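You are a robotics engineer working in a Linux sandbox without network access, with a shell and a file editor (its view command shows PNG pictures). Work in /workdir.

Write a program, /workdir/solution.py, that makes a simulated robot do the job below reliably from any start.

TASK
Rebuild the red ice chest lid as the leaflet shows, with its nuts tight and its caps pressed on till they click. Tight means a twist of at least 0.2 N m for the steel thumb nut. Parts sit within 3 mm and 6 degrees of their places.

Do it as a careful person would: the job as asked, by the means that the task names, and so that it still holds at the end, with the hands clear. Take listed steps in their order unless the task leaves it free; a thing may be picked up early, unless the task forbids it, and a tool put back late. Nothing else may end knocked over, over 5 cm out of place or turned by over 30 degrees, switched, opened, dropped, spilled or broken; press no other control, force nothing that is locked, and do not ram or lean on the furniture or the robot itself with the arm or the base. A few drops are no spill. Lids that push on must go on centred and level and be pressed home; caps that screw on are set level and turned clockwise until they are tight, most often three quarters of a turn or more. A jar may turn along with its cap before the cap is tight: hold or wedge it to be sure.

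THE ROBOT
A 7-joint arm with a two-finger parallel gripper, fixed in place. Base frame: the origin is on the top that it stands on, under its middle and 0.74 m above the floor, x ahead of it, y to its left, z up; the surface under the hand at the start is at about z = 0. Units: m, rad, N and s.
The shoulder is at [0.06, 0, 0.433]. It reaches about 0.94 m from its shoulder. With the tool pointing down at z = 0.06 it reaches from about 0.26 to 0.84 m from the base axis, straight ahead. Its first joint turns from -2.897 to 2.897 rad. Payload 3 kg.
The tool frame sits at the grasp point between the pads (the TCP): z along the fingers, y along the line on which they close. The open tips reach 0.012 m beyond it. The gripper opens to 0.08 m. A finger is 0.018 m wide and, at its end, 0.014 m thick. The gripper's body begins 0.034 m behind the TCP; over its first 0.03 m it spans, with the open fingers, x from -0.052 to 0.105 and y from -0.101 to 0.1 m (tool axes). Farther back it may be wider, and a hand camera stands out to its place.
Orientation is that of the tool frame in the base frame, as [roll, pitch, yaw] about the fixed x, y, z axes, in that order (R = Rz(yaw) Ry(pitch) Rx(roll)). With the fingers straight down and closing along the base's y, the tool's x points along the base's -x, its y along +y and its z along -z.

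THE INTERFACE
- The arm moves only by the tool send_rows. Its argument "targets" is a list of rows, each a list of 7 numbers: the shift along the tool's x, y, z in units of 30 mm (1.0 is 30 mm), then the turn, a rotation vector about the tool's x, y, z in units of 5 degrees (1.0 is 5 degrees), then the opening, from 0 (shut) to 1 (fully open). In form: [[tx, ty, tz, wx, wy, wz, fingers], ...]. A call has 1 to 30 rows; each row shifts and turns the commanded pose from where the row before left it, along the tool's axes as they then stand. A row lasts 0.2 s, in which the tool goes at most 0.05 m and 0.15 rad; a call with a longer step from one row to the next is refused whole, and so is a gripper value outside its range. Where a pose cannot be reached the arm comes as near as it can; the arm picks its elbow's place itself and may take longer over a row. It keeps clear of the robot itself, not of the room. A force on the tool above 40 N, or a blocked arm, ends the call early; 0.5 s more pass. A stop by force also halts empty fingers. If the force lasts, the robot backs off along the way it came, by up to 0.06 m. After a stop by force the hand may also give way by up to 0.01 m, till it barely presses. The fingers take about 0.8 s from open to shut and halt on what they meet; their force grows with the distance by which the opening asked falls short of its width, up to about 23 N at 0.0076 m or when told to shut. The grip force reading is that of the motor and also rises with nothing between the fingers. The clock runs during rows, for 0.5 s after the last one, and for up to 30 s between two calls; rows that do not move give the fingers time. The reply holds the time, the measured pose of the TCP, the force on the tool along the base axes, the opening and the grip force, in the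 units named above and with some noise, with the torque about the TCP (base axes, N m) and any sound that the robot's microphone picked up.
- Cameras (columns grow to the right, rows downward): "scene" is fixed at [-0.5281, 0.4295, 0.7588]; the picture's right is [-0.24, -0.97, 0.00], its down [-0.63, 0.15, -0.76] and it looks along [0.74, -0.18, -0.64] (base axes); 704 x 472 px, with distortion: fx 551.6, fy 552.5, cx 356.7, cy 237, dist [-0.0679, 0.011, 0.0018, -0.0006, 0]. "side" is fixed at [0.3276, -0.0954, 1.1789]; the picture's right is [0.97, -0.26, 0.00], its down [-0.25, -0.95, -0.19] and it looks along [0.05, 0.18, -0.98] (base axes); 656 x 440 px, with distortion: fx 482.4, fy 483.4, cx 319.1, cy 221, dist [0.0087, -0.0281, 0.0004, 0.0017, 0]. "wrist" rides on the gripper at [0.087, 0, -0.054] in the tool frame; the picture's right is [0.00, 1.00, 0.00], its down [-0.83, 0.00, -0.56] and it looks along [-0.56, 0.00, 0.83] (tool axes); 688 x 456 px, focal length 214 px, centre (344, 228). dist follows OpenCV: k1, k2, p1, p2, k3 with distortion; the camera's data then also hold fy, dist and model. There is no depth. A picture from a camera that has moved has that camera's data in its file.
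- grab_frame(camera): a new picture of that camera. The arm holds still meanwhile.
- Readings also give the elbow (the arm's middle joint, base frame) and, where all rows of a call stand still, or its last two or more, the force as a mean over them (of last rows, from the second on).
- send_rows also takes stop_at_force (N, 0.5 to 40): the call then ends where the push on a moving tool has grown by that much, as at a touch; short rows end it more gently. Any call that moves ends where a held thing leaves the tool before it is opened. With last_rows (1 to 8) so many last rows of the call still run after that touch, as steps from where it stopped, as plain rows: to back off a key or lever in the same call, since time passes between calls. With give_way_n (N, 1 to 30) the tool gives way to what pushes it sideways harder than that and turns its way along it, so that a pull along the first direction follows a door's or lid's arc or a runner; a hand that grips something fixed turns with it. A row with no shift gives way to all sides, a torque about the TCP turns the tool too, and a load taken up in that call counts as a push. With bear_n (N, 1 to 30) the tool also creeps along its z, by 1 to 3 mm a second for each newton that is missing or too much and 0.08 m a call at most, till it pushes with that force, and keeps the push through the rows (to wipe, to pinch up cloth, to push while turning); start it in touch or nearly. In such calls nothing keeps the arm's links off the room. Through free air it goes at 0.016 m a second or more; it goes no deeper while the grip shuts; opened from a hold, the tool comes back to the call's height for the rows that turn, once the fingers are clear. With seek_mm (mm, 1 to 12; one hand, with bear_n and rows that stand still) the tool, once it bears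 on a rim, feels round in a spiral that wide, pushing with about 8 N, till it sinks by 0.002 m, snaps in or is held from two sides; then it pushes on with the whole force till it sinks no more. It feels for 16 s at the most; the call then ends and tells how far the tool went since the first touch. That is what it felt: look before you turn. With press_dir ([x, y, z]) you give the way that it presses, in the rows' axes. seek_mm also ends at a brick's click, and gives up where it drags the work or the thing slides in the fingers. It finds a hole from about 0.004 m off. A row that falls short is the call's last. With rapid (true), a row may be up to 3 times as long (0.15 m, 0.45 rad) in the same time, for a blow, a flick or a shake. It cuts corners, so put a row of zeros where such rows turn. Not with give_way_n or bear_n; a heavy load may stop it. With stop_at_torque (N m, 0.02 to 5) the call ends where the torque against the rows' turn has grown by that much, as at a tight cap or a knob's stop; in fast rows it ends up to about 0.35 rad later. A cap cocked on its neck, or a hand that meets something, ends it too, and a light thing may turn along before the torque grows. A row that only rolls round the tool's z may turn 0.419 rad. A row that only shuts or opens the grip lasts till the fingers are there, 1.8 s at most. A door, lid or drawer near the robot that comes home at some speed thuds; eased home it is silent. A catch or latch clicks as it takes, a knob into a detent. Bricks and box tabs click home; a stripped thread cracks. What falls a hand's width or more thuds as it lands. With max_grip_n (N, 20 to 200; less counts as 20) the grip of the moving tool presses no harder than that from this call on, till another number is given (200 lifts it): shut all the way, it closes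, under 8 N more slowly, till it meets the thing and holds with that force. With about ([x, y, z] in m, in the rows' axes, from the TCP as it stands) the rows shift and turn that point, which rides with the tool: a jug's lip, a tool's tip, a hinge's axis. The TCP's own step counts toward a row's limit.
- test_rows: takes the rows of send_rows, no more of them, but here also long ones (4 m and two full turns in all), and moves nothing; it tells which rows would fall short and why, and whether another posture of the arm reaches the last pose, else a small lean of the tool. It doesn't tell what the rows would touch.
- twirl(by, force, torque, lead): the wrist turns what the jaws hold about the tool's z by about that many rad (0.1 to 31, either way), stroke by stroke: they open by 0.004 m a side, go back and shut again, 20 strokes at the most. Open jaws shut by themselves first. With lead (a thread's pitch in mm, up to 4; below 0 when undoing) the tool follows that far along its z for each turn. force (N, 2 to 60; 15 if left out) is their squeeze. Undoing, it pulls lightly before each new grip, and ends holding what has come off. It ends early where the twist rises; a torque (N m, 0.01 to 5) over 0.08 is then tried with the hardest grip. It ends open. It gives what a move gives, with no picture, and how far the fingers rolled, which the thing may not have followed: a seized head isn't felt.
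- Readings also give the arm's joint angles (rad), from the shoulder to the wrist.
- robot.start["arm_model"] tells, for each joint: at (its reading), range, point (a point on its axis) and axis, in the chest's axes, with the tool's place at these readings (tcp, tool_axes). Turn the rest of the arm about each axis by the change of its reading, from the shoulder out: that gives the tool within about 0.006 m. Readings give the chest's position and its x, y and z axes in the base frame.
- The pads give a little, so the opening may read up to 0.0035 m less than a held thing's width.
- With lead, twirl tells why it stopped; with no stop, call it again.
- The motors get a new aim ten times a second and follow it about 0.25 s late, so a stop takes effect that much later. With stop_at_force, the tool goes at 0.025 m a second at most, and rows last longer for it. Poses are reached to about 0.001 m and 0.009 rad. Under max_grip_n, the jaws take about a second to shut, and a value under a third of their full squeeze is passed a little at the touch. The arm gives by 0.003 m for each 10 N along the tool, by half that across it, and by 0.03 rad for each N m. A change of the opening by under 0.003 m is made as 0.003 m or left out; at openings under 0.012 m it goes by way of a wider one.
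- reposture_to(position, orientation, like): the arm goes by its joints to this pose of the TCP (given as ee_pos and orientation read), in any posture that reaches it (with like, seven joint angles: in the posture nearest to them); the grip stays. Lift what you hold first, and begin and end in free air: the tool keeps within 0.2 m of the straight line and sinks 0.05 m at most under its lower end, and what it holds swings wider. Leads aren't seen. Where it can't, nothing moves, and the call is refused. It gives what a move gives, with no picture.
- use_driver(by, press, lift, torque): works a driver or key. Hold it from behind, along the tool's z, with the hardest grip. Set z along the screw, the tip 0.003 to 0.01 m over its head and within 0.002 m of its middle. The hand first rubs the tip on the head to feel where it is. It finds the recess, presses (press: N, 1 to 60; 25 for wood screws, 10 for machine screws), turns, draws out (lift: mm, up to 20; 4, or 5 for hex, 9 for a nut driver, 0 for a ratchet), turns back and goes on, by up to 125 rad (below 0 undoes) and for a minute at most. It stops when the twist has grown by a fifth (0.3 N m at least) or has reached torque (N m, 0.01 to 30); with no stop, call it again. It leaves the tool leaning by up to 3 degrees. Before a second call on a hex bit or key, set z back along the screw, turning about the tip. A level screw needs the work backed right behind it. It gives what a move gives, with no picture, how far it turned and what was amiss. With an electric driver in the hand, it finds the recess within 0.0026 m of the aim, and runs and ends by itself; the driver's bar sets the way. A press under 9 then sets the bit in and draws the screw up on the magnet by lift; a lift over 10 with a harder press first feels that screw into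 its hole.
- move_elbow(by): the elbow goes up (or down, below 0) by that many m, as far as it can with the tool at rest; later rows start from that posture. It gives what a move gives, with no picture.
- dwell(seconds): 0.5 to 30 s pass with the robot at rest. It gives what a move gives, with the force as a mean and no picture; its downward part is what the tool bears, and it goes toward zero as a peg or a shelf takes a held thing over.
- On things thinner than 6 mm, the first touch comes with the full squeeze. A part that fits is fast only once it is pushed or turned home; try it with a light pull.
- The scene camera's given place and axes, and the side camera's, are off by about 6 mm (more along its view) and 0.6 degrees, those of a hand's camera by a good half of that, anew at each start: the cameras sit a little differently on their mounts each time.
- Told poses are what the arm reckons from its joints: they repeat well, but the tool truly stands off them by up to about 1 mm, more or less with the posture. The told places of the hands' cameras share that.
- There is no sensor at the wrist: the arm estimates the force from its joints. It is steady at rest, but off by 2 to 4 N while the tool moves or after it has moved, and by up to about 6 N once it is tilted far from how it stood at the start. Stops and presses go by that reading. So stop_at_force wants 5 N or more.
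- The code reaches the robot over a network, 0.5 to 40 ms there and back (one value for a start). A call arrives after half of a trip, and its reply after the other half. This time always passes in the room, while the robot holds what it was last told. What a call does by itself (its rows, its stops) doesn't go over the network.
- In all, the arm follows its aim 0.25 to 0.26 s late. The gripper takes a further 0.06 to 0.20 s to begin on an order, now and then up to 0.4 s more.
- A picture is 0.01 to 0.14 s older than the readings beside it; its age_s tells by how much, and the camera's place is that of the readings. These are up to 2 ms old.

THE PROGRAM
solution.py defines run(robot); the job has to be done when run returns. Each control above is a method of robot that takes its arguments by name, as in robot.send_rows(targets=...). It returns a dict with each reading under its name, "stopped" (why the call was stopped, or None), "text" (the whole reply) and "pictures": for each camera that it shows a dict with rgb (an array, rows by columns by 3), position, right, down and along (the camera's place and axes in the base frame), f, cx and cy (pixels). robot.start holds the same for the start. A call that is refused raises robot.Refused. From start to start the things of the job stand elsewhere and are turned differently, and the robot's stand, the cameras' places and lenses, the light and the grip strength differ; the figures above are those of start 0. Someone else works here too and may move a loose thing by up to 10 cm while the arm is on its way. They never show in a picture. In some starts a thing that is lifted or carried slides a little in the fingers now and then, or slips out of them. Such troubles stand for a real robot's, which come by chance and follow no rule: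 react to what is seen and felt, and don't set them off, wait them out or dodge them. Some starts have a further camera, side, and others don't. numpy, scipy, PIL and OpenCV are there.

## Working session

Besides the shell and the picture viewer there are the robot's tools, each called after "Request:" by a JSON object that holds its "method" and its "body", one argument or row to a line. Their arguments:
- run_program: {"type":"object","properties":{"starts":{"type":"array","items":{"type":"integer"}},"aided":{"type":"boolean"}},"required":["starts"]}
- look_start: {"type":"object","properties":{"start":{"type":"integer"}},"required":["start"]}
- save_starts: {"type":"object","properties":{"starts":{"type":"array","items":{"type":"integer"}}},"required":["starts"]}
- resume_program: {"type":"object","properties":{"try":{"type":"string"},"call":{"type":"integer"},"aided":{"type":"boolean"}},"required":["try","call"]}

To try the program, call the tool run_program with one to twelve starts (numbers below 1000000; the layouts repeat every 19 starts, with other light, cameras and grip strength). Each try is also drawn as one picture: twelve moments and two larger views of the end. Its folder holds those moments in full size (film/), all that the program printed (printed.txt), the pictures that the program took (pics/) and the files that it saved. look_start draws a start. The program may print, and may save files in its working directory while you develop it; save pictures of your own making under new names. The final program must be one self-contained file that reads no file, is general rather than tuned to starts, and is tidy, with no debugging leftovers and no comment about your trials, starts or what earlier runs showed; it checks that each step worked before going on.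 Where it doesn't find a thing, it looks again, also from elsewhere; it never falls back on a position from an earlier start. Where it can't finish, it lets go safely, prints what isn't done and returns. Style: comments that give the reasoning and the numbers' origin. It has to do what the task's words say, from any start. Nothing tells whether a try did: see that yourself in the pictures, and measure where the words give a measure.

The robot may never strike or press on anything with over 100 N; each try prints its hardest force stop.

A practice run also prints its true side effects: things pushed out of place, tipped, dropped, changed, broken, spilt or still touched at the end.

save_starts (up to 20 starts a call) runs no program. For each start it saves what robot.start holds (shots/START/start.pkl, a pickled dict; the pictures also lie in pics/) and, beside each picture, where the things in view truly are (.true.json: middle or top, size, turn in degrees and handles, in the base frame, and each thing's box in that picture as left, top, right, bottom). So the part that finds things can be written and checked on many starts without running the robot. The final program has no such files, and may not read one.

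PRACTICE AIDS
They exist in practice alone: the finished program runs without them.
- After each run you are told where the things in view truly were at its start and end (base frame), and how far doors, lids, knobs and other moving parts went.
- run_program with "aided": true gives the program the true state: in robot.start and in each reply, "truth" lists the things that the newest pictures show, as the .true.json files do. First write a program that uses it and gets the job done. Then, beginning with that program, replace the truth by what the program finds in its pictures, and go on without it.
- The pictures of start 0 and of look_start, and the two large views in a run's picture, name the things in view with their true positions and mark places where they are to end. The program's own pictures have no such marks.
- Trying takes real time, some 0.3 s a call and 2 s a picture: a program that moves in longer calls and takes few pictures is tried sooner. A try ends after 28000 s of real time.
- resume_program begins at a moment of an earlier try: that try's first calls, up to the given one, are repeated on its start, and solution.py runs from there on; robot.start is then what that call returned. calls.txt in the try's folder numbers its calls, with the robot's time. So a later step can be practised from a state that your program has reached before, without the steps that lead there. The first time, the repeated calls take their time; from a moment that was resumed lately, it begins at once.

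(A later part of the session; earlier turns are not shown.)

```bash
cd /workdir/dev; cat src/60_hands.py; cat build.sh ed.py tail_log.py tail_run.py t_pick.py
```

```text
# ---------------------------------------------------------------------------
# Picking parts up and setting them down.
# ---------------------------------------------------------------------------

def in_hand(part_pose, tool, grip):
    """The part's pose in the tool frame once the pads have centred it and lie flat on it."""
    pose = inverse(tool) @ part_pose
    middle, axis = carry(pose, [grip.middle])[0], pose[:3, :3] @ grip.axis
    swing = np.cross(axis, (0, np.sign(axis[1]), 0))
    swing = unit(swing) * np.arcsin(np.linalg.norm(swing))
    return shift(middle[0], 0, middle[2]) @ turn(*swing) @ shift(*-middle) @ pose


def attitude(yaw, tilt=0, roll=0):
    """The hand with its camera toward `yaw`, leaning back by `tilt` and sideways by `roll` (degrees)."""
    return turn(z=yaw * DEG) @ DOWN @ turn(y=tilt * DEG) @ turn(x=roll * DEG)


class Grip:
    """A way to take a part that lies flat. It is given in mm and degrees, in the part's frame.

    The pads close at (x, y) on two faces `width` apart, the camera toward `yaw`, the lowest
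    fingertip `tips` above the underside. For tight places the hand may lean back (`tilt`), or
    stand turned (`skew`) or off the middle (`aside`): closing then draws the light part into
    line. The price is 0 for the best grip, and under 1 for upright ones.
    """

    def __init__(self, x, y, tips, yaw, width, price, tilt=0, skew=0, aside=0):
        self.width = width * MM
        self.span = (width + 2 * abs(aside) + 30 * abs(np.sin(skew * DEG))) * MM
        self.middle = np.array([x * MM, y * MM, tips * MM + TIP * np.cos(tilt * DEG) + FINGER * abs(np.sin(tilt * DEG))])
        self.axis = turn(z=yaw * DEG)[:3, 1]
        self.pose = shift(*self.middle) @ attitude(yaw + skew, tilt) @ shift(y=aside * MM)
        self.price = price + bool(tilt) + abs(tilt) / 40 + bool(skew or aside) + abs(skew) / 15 + abs(aside) / 16

    @property
    def held(self):
        return in_hand(np.eye(4), self.pose, self)


@cache
def grips_for(kind):
    tilts, across, along = (0, 15, -15, 30, 43), (90, -90), (0, 180)
    if "foam" in kind:
        # 12 mm of the block between the pads, which is as much as will stand proud of the deck.
        ys = (0, -20, 20) if kind == "long foam" else (0, -10, 10)
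        grips = [Grip(0, y, 17, yaw, 41, abs(y) / 60, tilt) for y, yaw, tilt in product(ys, across, tilts)]
        grips += [Grip(0, y, 17, yaw, 41, abs(y) / 60, tilt, aside=aside)
                  for y, yaw, tilt, aside in product(ys, across, (0, 20), (-8, 8, -16, 16))]
        if kind == "short foam":
            grips += [Grip(0, 0, 17, yaw, 64, 0.6, tilt) for yaw, tilt in product(along, tilts)]
        return grips
    if kind in ("hinge", "latch"):
        # By the ends of the row of holes, so that a push on the stud cannot tip the plate.
        if kind == "hinge":
            holds = [(0, 1, 90, 50, 0), (0, 9, 90, 50, 0.7), (0, 3.5, 0, 33, 1.5), (-18, 9, 0, 44, 1.5), (18, 9, 0, 44, 1.5)]
        else:
            holds = [(0, -1, 90, 52, 0), (0, -9, 90, 52, 0.7), (0, -11, 0, 48, 1.5)]
        return [Grip(x, y, 1.5, yaw + half, width, price, tilt, skew=skew)
                for (x, y, yaw, width, price), half, tilt, skew in product(holds, along, tilts, (0, -20, 20))]
    if kind == "liner":
        return [Grip(x, 0, 16.5, yaw, 17.4, abs(x) / 30, tilt) for x, yaw, tilt in product((0, -15, 15), along, tilts)]
    if kind == "shell":   # by the rib between the middle pockets, 2 mm off their floors
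        return [Grip(0, y, 10, yaw, 16, abs(y) / 20, tilt) for y, yaw, tilt in product((0, -10, 10), across, tilts)]
    if kind == "lid":     # by the liner's handle, across it or end to end
        return [Grip(0, 0, 42, yaw, width, price, tilt) for yaws, width, price in ((along, 17.4, 0), (across, 70, 0.5))
                for yaw, tilt in product(yaws, tilts)]
    # At 9 mm the fingertips stay above the latch's hook beside a nut, and the liner's back beside a cap.
    # Under the stand's plate the hand has to lean far back, and only the fingers' ends get there.
    width, yaws = 24 if kind == "nut" else 17.5, range(0, 360, 15)
    return ([Grip(0, 0, 9, yaw, width, 0, tilt) for yaw, tilt in product(yaws, tilts)]
            + [Grip(0, 0, 9, yaw, width, 1, tilt, aside=aside) for yaw, tilt, aside in product(yaws, (0, 30), (-20, 20))]
            + [Grip(-short * np.cos(yaw * DEG), -short * np.sin(yaw * DEG), 6.5, yaw, width, short / 10, tilt)
               for yaw, tilt, short in product(range(0, 360, 5), (43, 49, 55), (4, 7))])


@cache
def touches_for(kind):
    """Poses, in the part's frame, in which the shut fingers stand on its top; and their prices."""
    spots = {"hinge": [(0, 4, 8), (0, -7, 8), (-17, 0, 8), (17, 0, 8), (-18, 22, 12), (18, 22, 12)],
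             "latch": [(0, -5, 8), (0, 7, 8), (-18, -14, 8), (18, -14, 8)],
             "liner": [(0, 0, 31), (-80, 0, 14.6), (80, 0, 14.6)]}.get(kind, [(0, 0, 30.5)])
    leans = [(0, 0), (20, 0), (-15, 0), (35, 0), *product((0, 15), (-32, -26, -15, 15, 26, 32))]
    poses, prices = [], []
    for (rank, spot), yaw, (tilt, roll) in product(enumerate(spots), range(0, 360, 10), leans):
        hand = attitude(yaw, tilt, roll)
        lowest = np.array([-FINGER * np.sign(hand[2, 0].round(3)), -14 * MM * np.sign(hand[2, 1].round(3)), TIP])
        poses.append(shift(*np.array(spot) * MM) @ hand @ shift(*-lowest))
        prices.append(rank / 10 + (abs(tilt) + abs(roll)) / 30)
    return np.array(poses), np.array(prices)


def part_edges(kind, screens=()):
    """For EdgeFit: the edges of a part that show in a view."""
    def edges(view, pose):
        rows = SHAPES[kind].edges(carry(inverse(pose), [view.eye])[0])
        return rows[view.shows(carry(pose, rows[:, 0]), screens)]
    return edges


def fit_part(views, part, doubt, screens=()):
    """Fit a part that lies flat within `doubt` of its pose."""
    swing = min(12 * DEG, doubt / part.shape.radius) if PERIOD[part.kind] else 0
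    return EdgeFit(views, part_edges(part.kind, STAND + list(screens)), part.pose, (doubt, doubt, 0, 0, 0, swing))


@dataclass(eq=False)
class Reach:
    """How to get at a part: the way leads along the fingers to the grip."""
    part: Part
    grip: Grip
    opening: float
    way: Way
    lift: Way = None   # the way by which the part could have come down


class Hands:
    """Takes and leaves parts."""

    HOVER = 0.075   # this far back from a grip, the part is in the middle of the hand's picture
    LIFT = 0.05     # carried this high, a part clears everything on the table or on the shell
    TOUCH = 6       # N; the force reading wanders by up to 4 N while the arm moves
    REGRIP = 8.0    # the price of a grip that has to be changed before the part can be mounted

    def __init__(self, arm, bench, eyes):
        self.arm, self.bench, self.eyes = arm, bench, eyes
        self.grip = None
        self.origin = None    # where the held part was taken from
        self.way_out = []     # tool poses that lead from the work back to free air
        self.doubted = None   # the pose of the part that last seemed to have moved under the hand

    def hold(self, part):
        self.bench.held = part
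        self.arm.load = NOTHING if part is None else part.spheres

    def shut(self, kind):
        """Hard parts get the full grip, foam no more than it takes to hold it safely."""
        self.arm.set_fingers(0, max_grip_n=22 if "foam" in kind else 200)

    def feels(self, kind, grip):
        """Whether the shut fingers have the part. Foam gives by about 17 mm, the pads by up to 3.5 mm."""
        give = 30 * MM if "foam" in kind else 5 * MM
        return grip.width - give < self.arm.opening < grip.width + 3 * MM

    def carefully(self, stopped=None):
        """Check a move that was made with a part in the hand."""
        kind = self.bench.held.kind
        if self.arm.dropped or not self.feels(kind, self.grip):
            raise Trouble(f"the {kind} slipped out of the fingers")
        if stopped:
            raise Trouble(f"a move with the {kind} was stopped: {stopped}")

    def back_out(self):
        """Go back to free air; gives the reason if that fails."""
        poses, self.way_out = self.way_out, []
        return self.arm.move(*poses, step=0.02) if poses else None

    # -- picking --

    def reaches(self, part, grips, boxes):
        """The free ways to those grips, with 7 mm beside each pad or, at a price, 3 mm."""
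        own = part.boxes(-0.5 * MM) if PERIOD[part.kind] else []
        for span, (room, penalty) in product({grip.span for grip in grips}, ((14 * MM, 0), (6 * MM, 0.5))):
            some, opening = [grip for grip in grips if grip.span == span], min(WIDE, span + room)
            ways = np.array([[part.pose @ grip.pose @ shift(z=-back) for back in (self.HOVER, 0.03, 0)] for grip in some])
            postures, costs = self.arm.postures(ways, opening, boxes + own)
            # The robot itself stays about 9 mm off its stand.
            for gap, others in ((8 * MM, boxes), (12 * MM, [])):
                costs += 100 * np.maximum(0, gap - self.arm.hand_gap(ways[:, -1], opening, others, table=False))
            costs += penalty
            for grip, poses, posture, cost in zip(some, ways, postures, costs):
                if np.isfinite(cost):
                    yield Reach(part, grip, opening, Way(cost + grip.price, poses, posture))

    def lifting(self, held, tool, grip, boxes):
        """The way by which a part, gripped at this tool pose, could have come down."""
        return self.arm.way_in([tool], grip.width, boxes, held.spheres, self.LIFT)

    def plan_pick(self, part, onward=lambda grip: 0.0, ignoring=()):
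        """The cheapest Reach for a part, or None. `onward` gives the cost of going on from a grip."""
        boxes, grips = self.bench.obstacles(part, *ignoring), grips_for(part.kind)
        best, enough = None, np.inf   # reaches that cost more than `enough` will hardly be better in all
        for price in sorted({int(grip.price) for grip in grips}):
            if price > enough:
                break
            found = self.reaches(part, [grip for grip in grips if int(grip.price) == price], boxes)
            for reach in sorted(found, key=lambda reach: reach.way.cost):
                if reach.way.cost > enough:
                    break
                there, further = reach.way.cost, onward(reach.grip)
                reach.way.cost += further
                if best is None or reach.way.cost < best.way.cost:
                    reach.lift = self.lifting(Part(part.kind, reach.grip.held), reach.way.poses[-1], reach.grip, boxes)
                if reach.lift:
                    best, enough = reach, there + (further if further >= self.REGRIP else further / 2)
        return best

    def inspect(self, part, view):
        """Measure a part in a close view; the first time, try the kinds it may have been taken for."""
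        if part.kind in WHOLE:
            pose = self.bench.shell_in(view, part.pose[:3, 3])
            if pose is None:
                self.eyes.follow_shell()
                raise Trouble("the shell had moved")
            part.pose = pose
            return
        guesses = [part]
        if part.merit < 1:
            middle = part.box().frame
            for kind in next(rivals for rivals in RIVALS if part.kind in rivals):
                centre = Part(kind, np.eye(4)).box().frame[:3, 3]
                guesses += [Part(kind, middle @ turn(z=yaw) @ shift(-centre[0], -centre[1], -middle[2, 3]))
                            for yaw in ((0, np.pi) if PERIOD[kind] > np.pi else (0,)) if yaw or kind != part.kind]
        fits = [fit_part([view], guess, 8 * MM) for guess in guesses]
        best = np.argmax([fit.support + 0.06 * (guess is part) for fit, guess in zip(fits, guesses)])
        note("inspect", [(g.kind, round(f.support, 2), f.count) for g, f in zip(guesses, fits)], (fits[best].pose[:3, 3] - part.pose[:3, 3]) / MM)
        if fits[best].support < 0.45 or fits[best].count < 15:
            self.bench.discard(part)
            raise Missing(f"the {part.kind} is not where it was seen", part.pose)
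        part.kind, part.pose, part.merit = guesses[best].kind, fits[best].pose, 1.0

    def has_moved(self, part):
        """A last look before closing: an oblong part may have slid along the pads unfelt."""
        if not PERIOD[part.kind] or part.kind in WHOLE or (
                self.doubted is not None and differ(self.doubted, part.pose) < 3 * MM):
            return False
        fit = fit_part([self.eyes.snap()], part, 8 * MM)
        note("last look", round(fit.support, 2), fit.count, (fit.pose[:3, 3] - part.pose[:3, 3]) / MM)
        self.doubted = part.pose if fit.support < 0.3 or apart(fit.pose, part.pose) > 3 * MM else None
        return self.doubted is not None

    def pick(self, reach):
        """Look once more from above a part, take it and lift it. Gives False if it has to be planned anew."""
        arm, part, grip = self.arm, reach.part, reach.grip
        kind, hover, boxes = part.kind, reach.way.poses[0], self.bench.obstacles(part)
        arm.set_fingers(reach.opening)
        arm.travel(hover, reach.way.posture)
        self.inspect(part, self.eyes.snap())
        goal = part.pose @ grip.pose
        if not PERIOD[kind]:
            goal[:3, :3] = hover[:3, :3]
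        if (part.kind != kind or differ(goal, reach.way.poses[-1]) > 0.03
                or arm.hand_gap(goal[None], reach.opening, boxes)[0] < -1.5 * MM):
            return False
        self.way_out = [goal @ shift(z=-self.HOVER)]
        stopped = arm.move(goal @ shift(z=-0.035))
        for force in (self.TOUCH, 1.5 * self.TOUCH) * (not stopped):   # the first stop may be a false one
            if arm.move(goal, stop_at_force=force) in (None, OUT_OF_REACH):
                break
        if np.linalg.norm(arm.pose[:3, 3] - goal[:3, 3]) > (5 * MM if arm.told(OUT_OF_REACH) else 2.5 * MM):
            arm.vain.append(goal)
            raise Missing(f"the fingers did not get down to the {kind}", part.pose)
        if self.has_moved(part):
            self.back_out()
            return False
        self.shut(kind)
        if not self.feels(kind, grip):
            width = arm.opening
            arm.set_fingers(reach.opening)
            raise Missing(f"the fingers closed to {width / MM:.0f} mm on the {kind}", part.pose)
        self.bench.loose = [other for other in self.bench.loose if other is not part]
        self.grip, self.origin = grip, part.pose
        self.hold(Part(kind, in_hand(part.pose, arm.pose, grip), 1.0))
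        if way := self.lifting(self.bench.held, arm.aim, grip, boxes):
            self.way_out = list(way.poses[-2::-1])
        self.carefully(self.back_out())
        return True

    def take(self, plan):
        """Pick what `plan()` gives, again if a close look changes the plan. Gives whether there was one."""
        for _ in range(6):
            reach = plan()
            if reach is None or self.pick(reach):
< truncated lines 274-303 >
..._go()
        self.bench.leave(part)
        self.back_out()

    def free_places(self, kind, yaws, boxes, margin):
        """Poses in which a part would lie on bare table, `margin` off the boxes."""
        body = SHAPES[kind].spheres
        body = body[body[:, 2] < 6 * MM]
        places = np.array([level(*spot[:2], heading(self.bench.frame) + yaw)
                           for spot, yaw in product(self.eyes.table_points(0.03), yaws)])
        places = places[self.bench.is_table(carry(places, body[:, :3]))]
        return places[clearance(boxes + STAND, carry(places, body[:, :3]), body[:, 3]) > margin]

    def awkwardness(self, part, spots):
        """How hard the part would be to take at each spot: for walls, neighbours and the arm's reach."""
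        cramped = np.min([box.distance(spots + (0, 0, 0.08)) for box in self.bench.furniture() + STAND], 0)
        crowded = np.min([box.distance(spots) for box in self.bench.obstacles(part)], 0) - part.shape.radius
        stretch = np.abs(np.linalg.norm(spots[:, :2] - AXIS, axis=1) - 0.48)
        return 10 * (np.maximum(0, 0.125 - cramped) + np.maximum(0, 0.03 - crowded) + np.maximum(0, stretch - 0.18))

    def put_aside(self, onward=lambda grip: 0.0):
        """Set the held part down on a free spot near by, from which it can be taken in a good grip."""
        arm, bench, held = self.arm, self.bench, self.bench.held
        yaws = np.arange(0, 360, 30) * DEG
        places = self.free_places(held.kind, yaws if PERIOD[held.kind] else (0,), bench.obstacles() + bench.reserved, 0.015)
        spots = places[:, :3, 3]
        price = np.linalg.norm(spots[:, :2] - arm.pose[:2, 3], axis=1) + self.awkwardness(held, spots)
        # Each spot is tried in all its free turns; the place that the part came from comes last.
        choices = [places[(spots == spot).all(1)] for spot in dict.fromkeys(map(tuple, spots[np.argsort(price)]))][:12]
        for choice in choices + [[self.origin]]:
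            if not PERIOD[held.kind]:
                choice = [choice[0] @ turn(z=yaw) for yaw in yaws]
            way = self.plan_place(choice, held, self.grip)
            if way is None:
                continue
            part = Part(held.kind, choice[way.choice], 1.0)
            reach = self.plan_pick(part, onward)
            if apart(part.pose, self.origin) < MM or (reach and reach.way.cost < self.REGRIP):
                return self.set_down(way, part)
        raise Trouble(f"there is no free spot for the {held.kind}")

    def clear(self, areas, parts):
        """Move parts out of the way, to places outside the areas."""
        kept = self.bench.reserved
        self.bench.reserved = kept + areas
        try:
            for part in parts:
                if self.take(lambda: self.plan_pick(part)):
                    self.put_aside()
        finally:
            self.bench.reserved = kept

    def make_way(self, reach):
        """Move the parts that block a Reach or the lift after it; gives whether there were any."""
        body = Part(reach.part.kind, reach.grip.held)
        lift = np.concatenate([np.linspace(a, b, 8) for a, b in zip(reach.lift.poses, reach.lift.poses[1:])])
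        blockers = [part for part in self.bench.loose if part is not reach.part and min(
            self.arm.hand_gap(reach.way.poses, reach.opening, [part.box(3 * MM)], table=False).min(),
            self.arm.hand_gap(lift, reach.grip.width, [part.box(3 * MM)], body.spheres, table=False).min()) < 0]
        blockers = [part for part in blockers if self.plan_pick(part)]
        self.clear([body.within(pose).box(0.06) for pose in reach.lift.poses], blockers)
        return bool(blockers)

    def plan_drag(self, part):
        """The Way that sets the shut fingers on a part and slides it toward a handier spot, or None."""
        arm, boxes = self.arm, self.bench.obstacles(part)
        touches, prices = touches_for(part.kind)
        touches = part.pose @ touches
        gaps = arm.hand_gap(touches, 0, boxes, table=False)
        prices = prices + 100 * np.maximum(0, 8 * MM - gaps)
        order = [k for k in np.argsort(prices) if gaps[k] > 0][:300]
        if not order:
            return None
        ways = np.array([[touch @ shift(z=-self.HOVER), touch] for touch in touches[order]])
        costs = arm.postures(ways, 0, boxes)[1] + prices[order]
        ways = ways[[k for k in np.argsort(costs)[:12] if np.isfinite(costs[k])]]
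        moves = np.array([(far * np.cos(angle), far * np.sin(angle), 0)
                          for far, angle in product((0.03, 0.06, 0.09), np.arange(0, 360, 15) * DEG)])
        # On its way the part must come no closer to anything than it is now, or than 5 mm.
        body = part.spheres
        swept = body[:, :3] + np.linspace(0, moves, 9, axis=1)[:, :, None]
        gaps = clearance(boxes + STAND, swept, body[:, 3])
        moves = moves[(gaps.min(1) > min(gaps[0, 0], 5 * MM) - 0.5 * MM) & self.bench.is_table(swept[:, -1])]
        price = self.awkwardness(part, part.pose[:3, 3] + moves) + np.linalg.norm(moves, axis=1)
        fallback = None
        for move in moves[np.argsort(price)[:16]] if len(ways) else ():
            stroke = move * (2 if "foam" in part.kind else 1)   # foam clings to the table as it does to the tips
            paths = np.array([[hover, touch, shift(*stroke / 2) @ touch, shift(*stroke) @ touch, shift(*stroke) @ hover]
                              for hover, touch in ways])
            postures, costs = arm.postures(paths, 0, boxes)
            best = np.argmin(costs + np.arange(len(costs)) / 10)
            if np.isfinite(costs[best]):
                way = Way(costs[best], paths[best], postures[best])
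                if self.plan_pick(Part(part.kind, shift(*move) @ part.pose), ignoring=[part]):
                    return way
                fallback = fallback or way
        return fallback

    def drag(self, part):
        """Slide a flat part that cannot be gripped where it lies; gives whether there was a way to.

        The fingertips press 2 mm into it, with about 5 N. It follows them only part of the way.
        """
        arm, before = self.arm, part.pose
        way = self.plan_drag(part) if PERIOD[part.kind] and part.kind not in WHOLE else None
        if way is None:
            return False
        arm.set_fingers(0)
        arm.travel(way.poses[0], way.posture)
        self.inspect(part, self.eyes.snap())
        if differ(part.pose, before) > 0.02:
            return True
        hover, touch, middle, end, _ = shift(*part.pose[:3, 3] - before[:3, 3]) @ way.poses
        self.way_out, above = [hover], shift(z=4 * MM) @ touch
        if arm.move(above @ shift(z=-0.02)) or arm.move(above, stop_at_force=8):
            arm.vain.append(touch)
            raise Missing(f"the fingers did not get down to the {part.kind}", part.pose)
        arm.move(shift(z=-2 * MM) @ touch, step=0.002)
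        arm.move(shift(z=-2 * MM) @ end, step=0.005, stop_at_force=15)
        self.way_out = [shift(z=6 * MM) @ arm.aim, arm.aim @ shift(z=-self.HOVER)]
        self.back_out()
        arm.set_fingers(WIDE)
        self.eyes.search(part.pose[:3, 3] + (middle - touch)[:3, 3] / 2, 0.09)
        return True
#!/bin/bash
# build.sh [tail.py ...] : concatenates the sources (and optional development tails) into solution.py
cd /workdir; cat dev/src/*.py > dev/sol.py; cat dev/sol.py "$@" > solution.py; python3 -c "import ast;ast.parse(open('solution.py').read())"
def sub(path, old, new, count=1):
    path='/workdir/dev/src/'+path if not path.startswith('/') else path
    s=open(path).read()
    assert s.count(old)>=1, (path, old)
    open(path,'w').write(s.replace(old,new,count))
def between(path, a, b, new):
    path='/workdir/dev/src/'+path
    s=open(path).read(); i=s.index(a); j=s.index(b,i) if b else len(s)
    open(path,'w').write(s[:i]+new+s[j:])
class Logged:
    """Development only."""
    PLAIN = ("t", "ee_pos", "orientation", "force", "mean force", "ft_torque", "opening", "gripper_force", "joint angles", "elbow", "chest position", "chest axes", "joints allow a turn about the tool's z of")
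    def __init__(self, robot):
        self.r = robot; self.start = robot.start; self.Refused = robot.Refused; self.n = 0
        self.f = open("log.txt", "w"); self.pics = []; self.last = robot.start; self.truth = robot.start.get("truth")
        global say, LOG, note
        np.set_printoptions(suppress=True, precision=2, linewidth=200)
        note = lambda *w: self.note('#', *w)
        LOG = self
        def say(*w):
            print(*w); self.note("## ", *w)
    def note(self, *w):
        print(*w, file=self.f, flush=True)
    def __getattr__(self, name):
        def call(**k):
            self.n += 1
            short = {a: (np.round(np.sum(b, 0)[:6] * [30, 30, 30, 5, 5, 5], 1).tolist() + [round(b[-1][6] * 80, 1), len(b)] if a == "targets" else np.round(b, 3).tolist() if isinstance(b, (list, float)) else b) for a, b in k.items() if a not in ("like", "orientation")}
            try:
                r = getattr(self.r, name)(**k)
            except self.Refused as e:
                self.note(self.n, name, k if name == "reposture_to" else short, "REFUSED", e); raise
            if name == "grab_frame":
                self.truth = r.get("truth"); self.note(self.n, name, "pic", len(self.pics))
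                self.pics.append(dict(n=self.n, truth=self.truth, reading={a: self.last[a] for a in ("ee_pos", "orientation", "opening")}, held=(lambda h: h and (h.kind, h.pose))(self.__dict__.get("job") and self.job.bench.held), shell=self.__dict__.get("job") and self.job.bench.shell))
            elif "ee_pos" in r:
                self.last = r
                extra = " | ".join(l for l in r["text"].split("\n") if l and l.split(":")[0] not in self.PLAIN)
                self.note(self.n, f"t{r['t']:.0f}", name, *short.values(), "->", r["ee_pos"], "F", r.get("mean force", r["force"]), "T", r["ft_torque"], "op", r["opening"], r["gripper_force"], *(["q", np.round(r["joint angles"], 2).tolist()] if name == "reposture_to" else []), "<<" + extra + ">>" if extra else "")
            else:
                self.note(self.n, name, *short.values(), r["text"][:200])
            job = self.__dict__.get("job")
            if job and job.bench.held and r.get("truth") and "ee_pos" in r:
                held = job.bench.held
                T = shift(*r["ee_pos"]); T[:3, :3] = Rotation.from_euler("xyz", r["orientation"]).as_matrix()
                c = (T @ held.box().frame)[:3, 3]
                ts = [t for t in r["truth"] if held.kind.split()[0] in t["name"]]
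                if ts:
                    t = min(ts, key=lambda t: np.linalg.norm(t["centre"] - c))
                    self.note("   inhand", (T[:3, :3].T @ (t["centre"] - c) / MM).round(1), "yaw", round(wrap(t["yaw"] * DEG - heading(T @ held.pose), np.pi) / DEG, 1), "tilt", t["tilt"])
            return r
        return call


_run, _init, _mount = run, Job.__init__, Job.mount
def run(robot):
    import pickle, time, traceback
    robot = Logged(robot)
    def init(self, r):
        _init(self, r); robot.job = self
    def mount(self, seat):
        note("=====", seat.kind, "cpu", round(time.process_time()))
        _mount(self, seat)
        for t in robot.truth or []:
            c = carry(inverse(self.placed(seat).pose), [t["centre"]])[0]
            if np.linalg.norm(c) < 0.03 and seat.kind.split()[0] in t["name"]: note("TRUTH", t["name"], c / MM, t["yaw"], t["tilt"], t["foot_top_z"])
    Job.__init__, Job.mount = init, mount
    try:
        _run(robot)
    except Exception:
        note(traceback.format_exc()); raise
    finally:
        job = robot.job
        pickle.dump(dict(pics=robot.pics, mount=job.eyes.mount, shell=job.bench.shell, deck=job.eyes.deck_colour, lens=job.eyes.lens.pose), open("state.pkl", "wb"))
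from t_lay import *
import sol
class R:
    class Refused(Exception): pass
LEAF={14:(-0.015,0.335,0),15:(0.023,0.317,0),0:(-0.015,0.329,0),1:(0.006,0.338,0),3:(-0.003,0.336,0),4:(0.01,0.336,0),6:(-0.067,0.316,3),9:(-0.042,0.317,0),10:(0.01,0.333,-1),17:(-0.022,0.334,0),18:(-0.005,0.331,0)}
def world(n):
    r=R(); r.start=pickle.load(open(f'/workdir/shots/{n}/start.pkl','rb')); pose=LAY[n]
    job=Job(r); b=job.bench; b.frame=b.nest=b.shell=level(pose[0],pose[1],pose[2]*DEG); b.bounds=[0.62,-0.375,0.43]
    x,y,a=LEAF.get(n,(0,0.332,0)); b.leaflet=b.frame@level(x,y,a*DEG)@shift(y=-0.0965)
    b.loose=[Part(KIND[t['name']],true_pose(t),1) for t in things(n) if t['name'] in KIND]
    X,Y=np.meshgrid(b.LINE,b.LINE); b.wood=(X<0.62)&(X>-0.8)&(Y>-0.375)&(Y<0.43)
    return job
def desc(r):
    g=r.grip; T=g.pose; a=T[:3,:3].T@g.axis
    return f"{r.part.kind} r={np.linalg.norm(r.part.pose[:2,3]-AXIS):.2f} cost={r.way.cost:.1f} price={g.price:.1f} lean={np.degrees(np.arccos(-T[2,2])):.0f} span={g.span*1e3:.0f}/{g.width*1e3:.0f} q3={r.way.posture[2]:.1f} q5={r.way.posture[4]:.1f} q6={r.way.posture[5]:.1f}"
if __name__=='__main__':
  for n in map(int,sys.argv[1:]):
    job=world(n); b=job.bench; out=[]; t0=time.time()
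    h=job.hardship(b.nest); out.append(f"hardship {h:.1f} {time.time()-t0:.0f}s")
    if h>=Hands.REGRIP:
        sol.note=lambda *w: out.append(' '.join(map(str,w))) if w[0]=='site' else None
        try:
            site=job.choose_site(); sh=Part("shell",b.shell); r=job.hands.plan_pick(sh,job.onward(site)); r2=job.hands.plan_pick(sh,job.onward(site),b.loose); out.append(f"site {time.time()-t0:.0f}s {r and desc(r)} | {desc(r2)} lift {carry(inverse(b.shell),r2.lift.poses[:,:3,3]).round(3).tolist()}")
            b.shell=site.pose; l=b.loose; b.loose=[]; r=job.hands.plan_pick(Part("lid",b.shell),job.onward(Part("lid",b.nest))); b.loose=l; out.append(desc(r))
        except Trouble as e: out.append(str(e))
        sol.note=lambda *w: None
    t0=time.time()
    for p in job.endangered():
        r=job.hands.plan_pick(p); out.append(f"endangered {p.kind} {p.pose[:2,3].round(3)} {r and desc(r)} standgap {r and job.arm.hand_gap(r.way.poses[-1:],r.opening,[],table=False)[0]*1e3} {time.time()-t0:.0f}s")
    for seat in STEPS:
        t0=time.time(); onward=job.onward(seat)
        parts=[p for p in b.loose if p.kind==seat.kind]
        plans=[pl for p in parts if (pl:=job.hands.plan_pick(p,onward))]
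        if not plans:
            p=parts[0]; pl=job.hands.plan_pick(p,onward,b.loose)
            out.append(f"!!{seat.kind}@{(inverse(b.frame)@p.pose)[:2,3].round(3)} r={np.linalg.norm(p.pose[:2,3]-AXIS):.2f} ignoring: {pl and desc(pl)} drag: {PERIOD[p.kind] and (w:=job.hands.plan_drag(p)) and (inverse(b.frame)[:3,:3]@(w.poses[3]-w.poses[1])[:3,3]).round(3)} {time.time()-t0:.0f}s"); b.loose.remove(p)
        else:
            pl=min(plans,key=lambda i:i.way.cost); b.loose.remove(pl.part)
            if pl.way.cost>3 or time.time()-t0>10: out.append(desc(pl)+f" {time.time()-t0:.0f}s")
        b.mounted.append(seat)
    print(n,*out,sep='\n     ',flush=True)
```

```bash
cd /workdir/dev; sed -n 268,308p src/60_hands.py; ls /workdir/runs | tail -30; ls /workdir/dev
```

```text
    def take(self, plan):
        """Pick what `plan()` gives, again if a close look changes the plan. Gives whether there was one."""
        for _ in range(6):
            reach = plan()
            if reach is None or self.pick(reach):
                return reach is not None
        raise Trouble("a part would not lie still")

    # -- setting down --

    def plan_place(self, places, held, grip, prices=0.0):
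        """The cheapest Way that sets the held part down in one of the poses, or None."""
        return self.arm.way_in([place @ inverse(held.pose) for place in places], min(WIDE, grip.width + 6 * MM),
                               self.bench.obstacles(held), held.spheres, self.LIFT, prices)

    def bring(self, way):
        """Carry the held part along a way until it is over the end."""
        self.arm.travel(way.poses[0], way.posture)
        self.way_out = list(way.poses[-2::-1])
        self.carefully(self.arm.move(*way.poses[1:-1], step=0.02, stop_at_force=15))

    def let_go(self):
        self.arm.set_fingers(self.grip.width + 6 * MM)
        self.hold(None)

    def set_down(self, way, part):
        """Carry the held part along a Way and lower it till it touches; it then lies as `part` says."""
        arm, goal = self.arm, way.poses[-1]
        self.bring(way)
        self.carefully(arm.move(shift(z=min(15 * MM, arm.aim[2, 3] - goal[2, 3])) @ goal))
        for _ in range(2):   # the first stop may be a false one
            if arm.pose[2, 3] > goal[2, 3] + 2 * MM:
                arm.move(shift(z=-1 * MM) @ goal, step=0.003, stop_at_force=self.TOUCH)
                self.carefully()
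        self.let_go()
        self.bench.leave(part)
        self.back_out()

    def free_places(self, kind, yaws, boxes, margin):
        """Poses in which a part would lie on bare table, `margin` off the boxes."""
010_start22
010_start24
010_start25
010_start26
010_start27
011_start17
012_start17
013_start17
014_start17
015_start17
016_start29
017_start29
017_start38
017_start39
017_start40
017_start42
017_start46
017_start49
017_start56
018_start46
019_start46
020_start58
020_start64
021_start1
021_start12
021_start13
021_start2
021_start4
021_start7
021_start9
base0.py
build.sh
cam.py
coarse0.py
data.py
ed.py
fit0.py
inhand.py
lg.sh
ln.sh
m1.py
m2.py
m3.py
mont.py
pp.py
show.py
sol.py
src
src_v2
t_5.py
t_cal.py
t_carve.py
t_close.py
t_det.py
t_dims.py
t_far.py
t_feas.py
t_foam.py
t_held.py
t_held2.py
t_lay.py
t_leaf.py
t_liner.py
t_liner2.py
t_near.py
t_near2.py
t_pick.py
t_shell.py
tail_log.py
tail_run.py
tail_survey.py
twist.py
wallview.py
x.py
x_cap.py
x_carry.py
x_drag.py
x_nut.py
```

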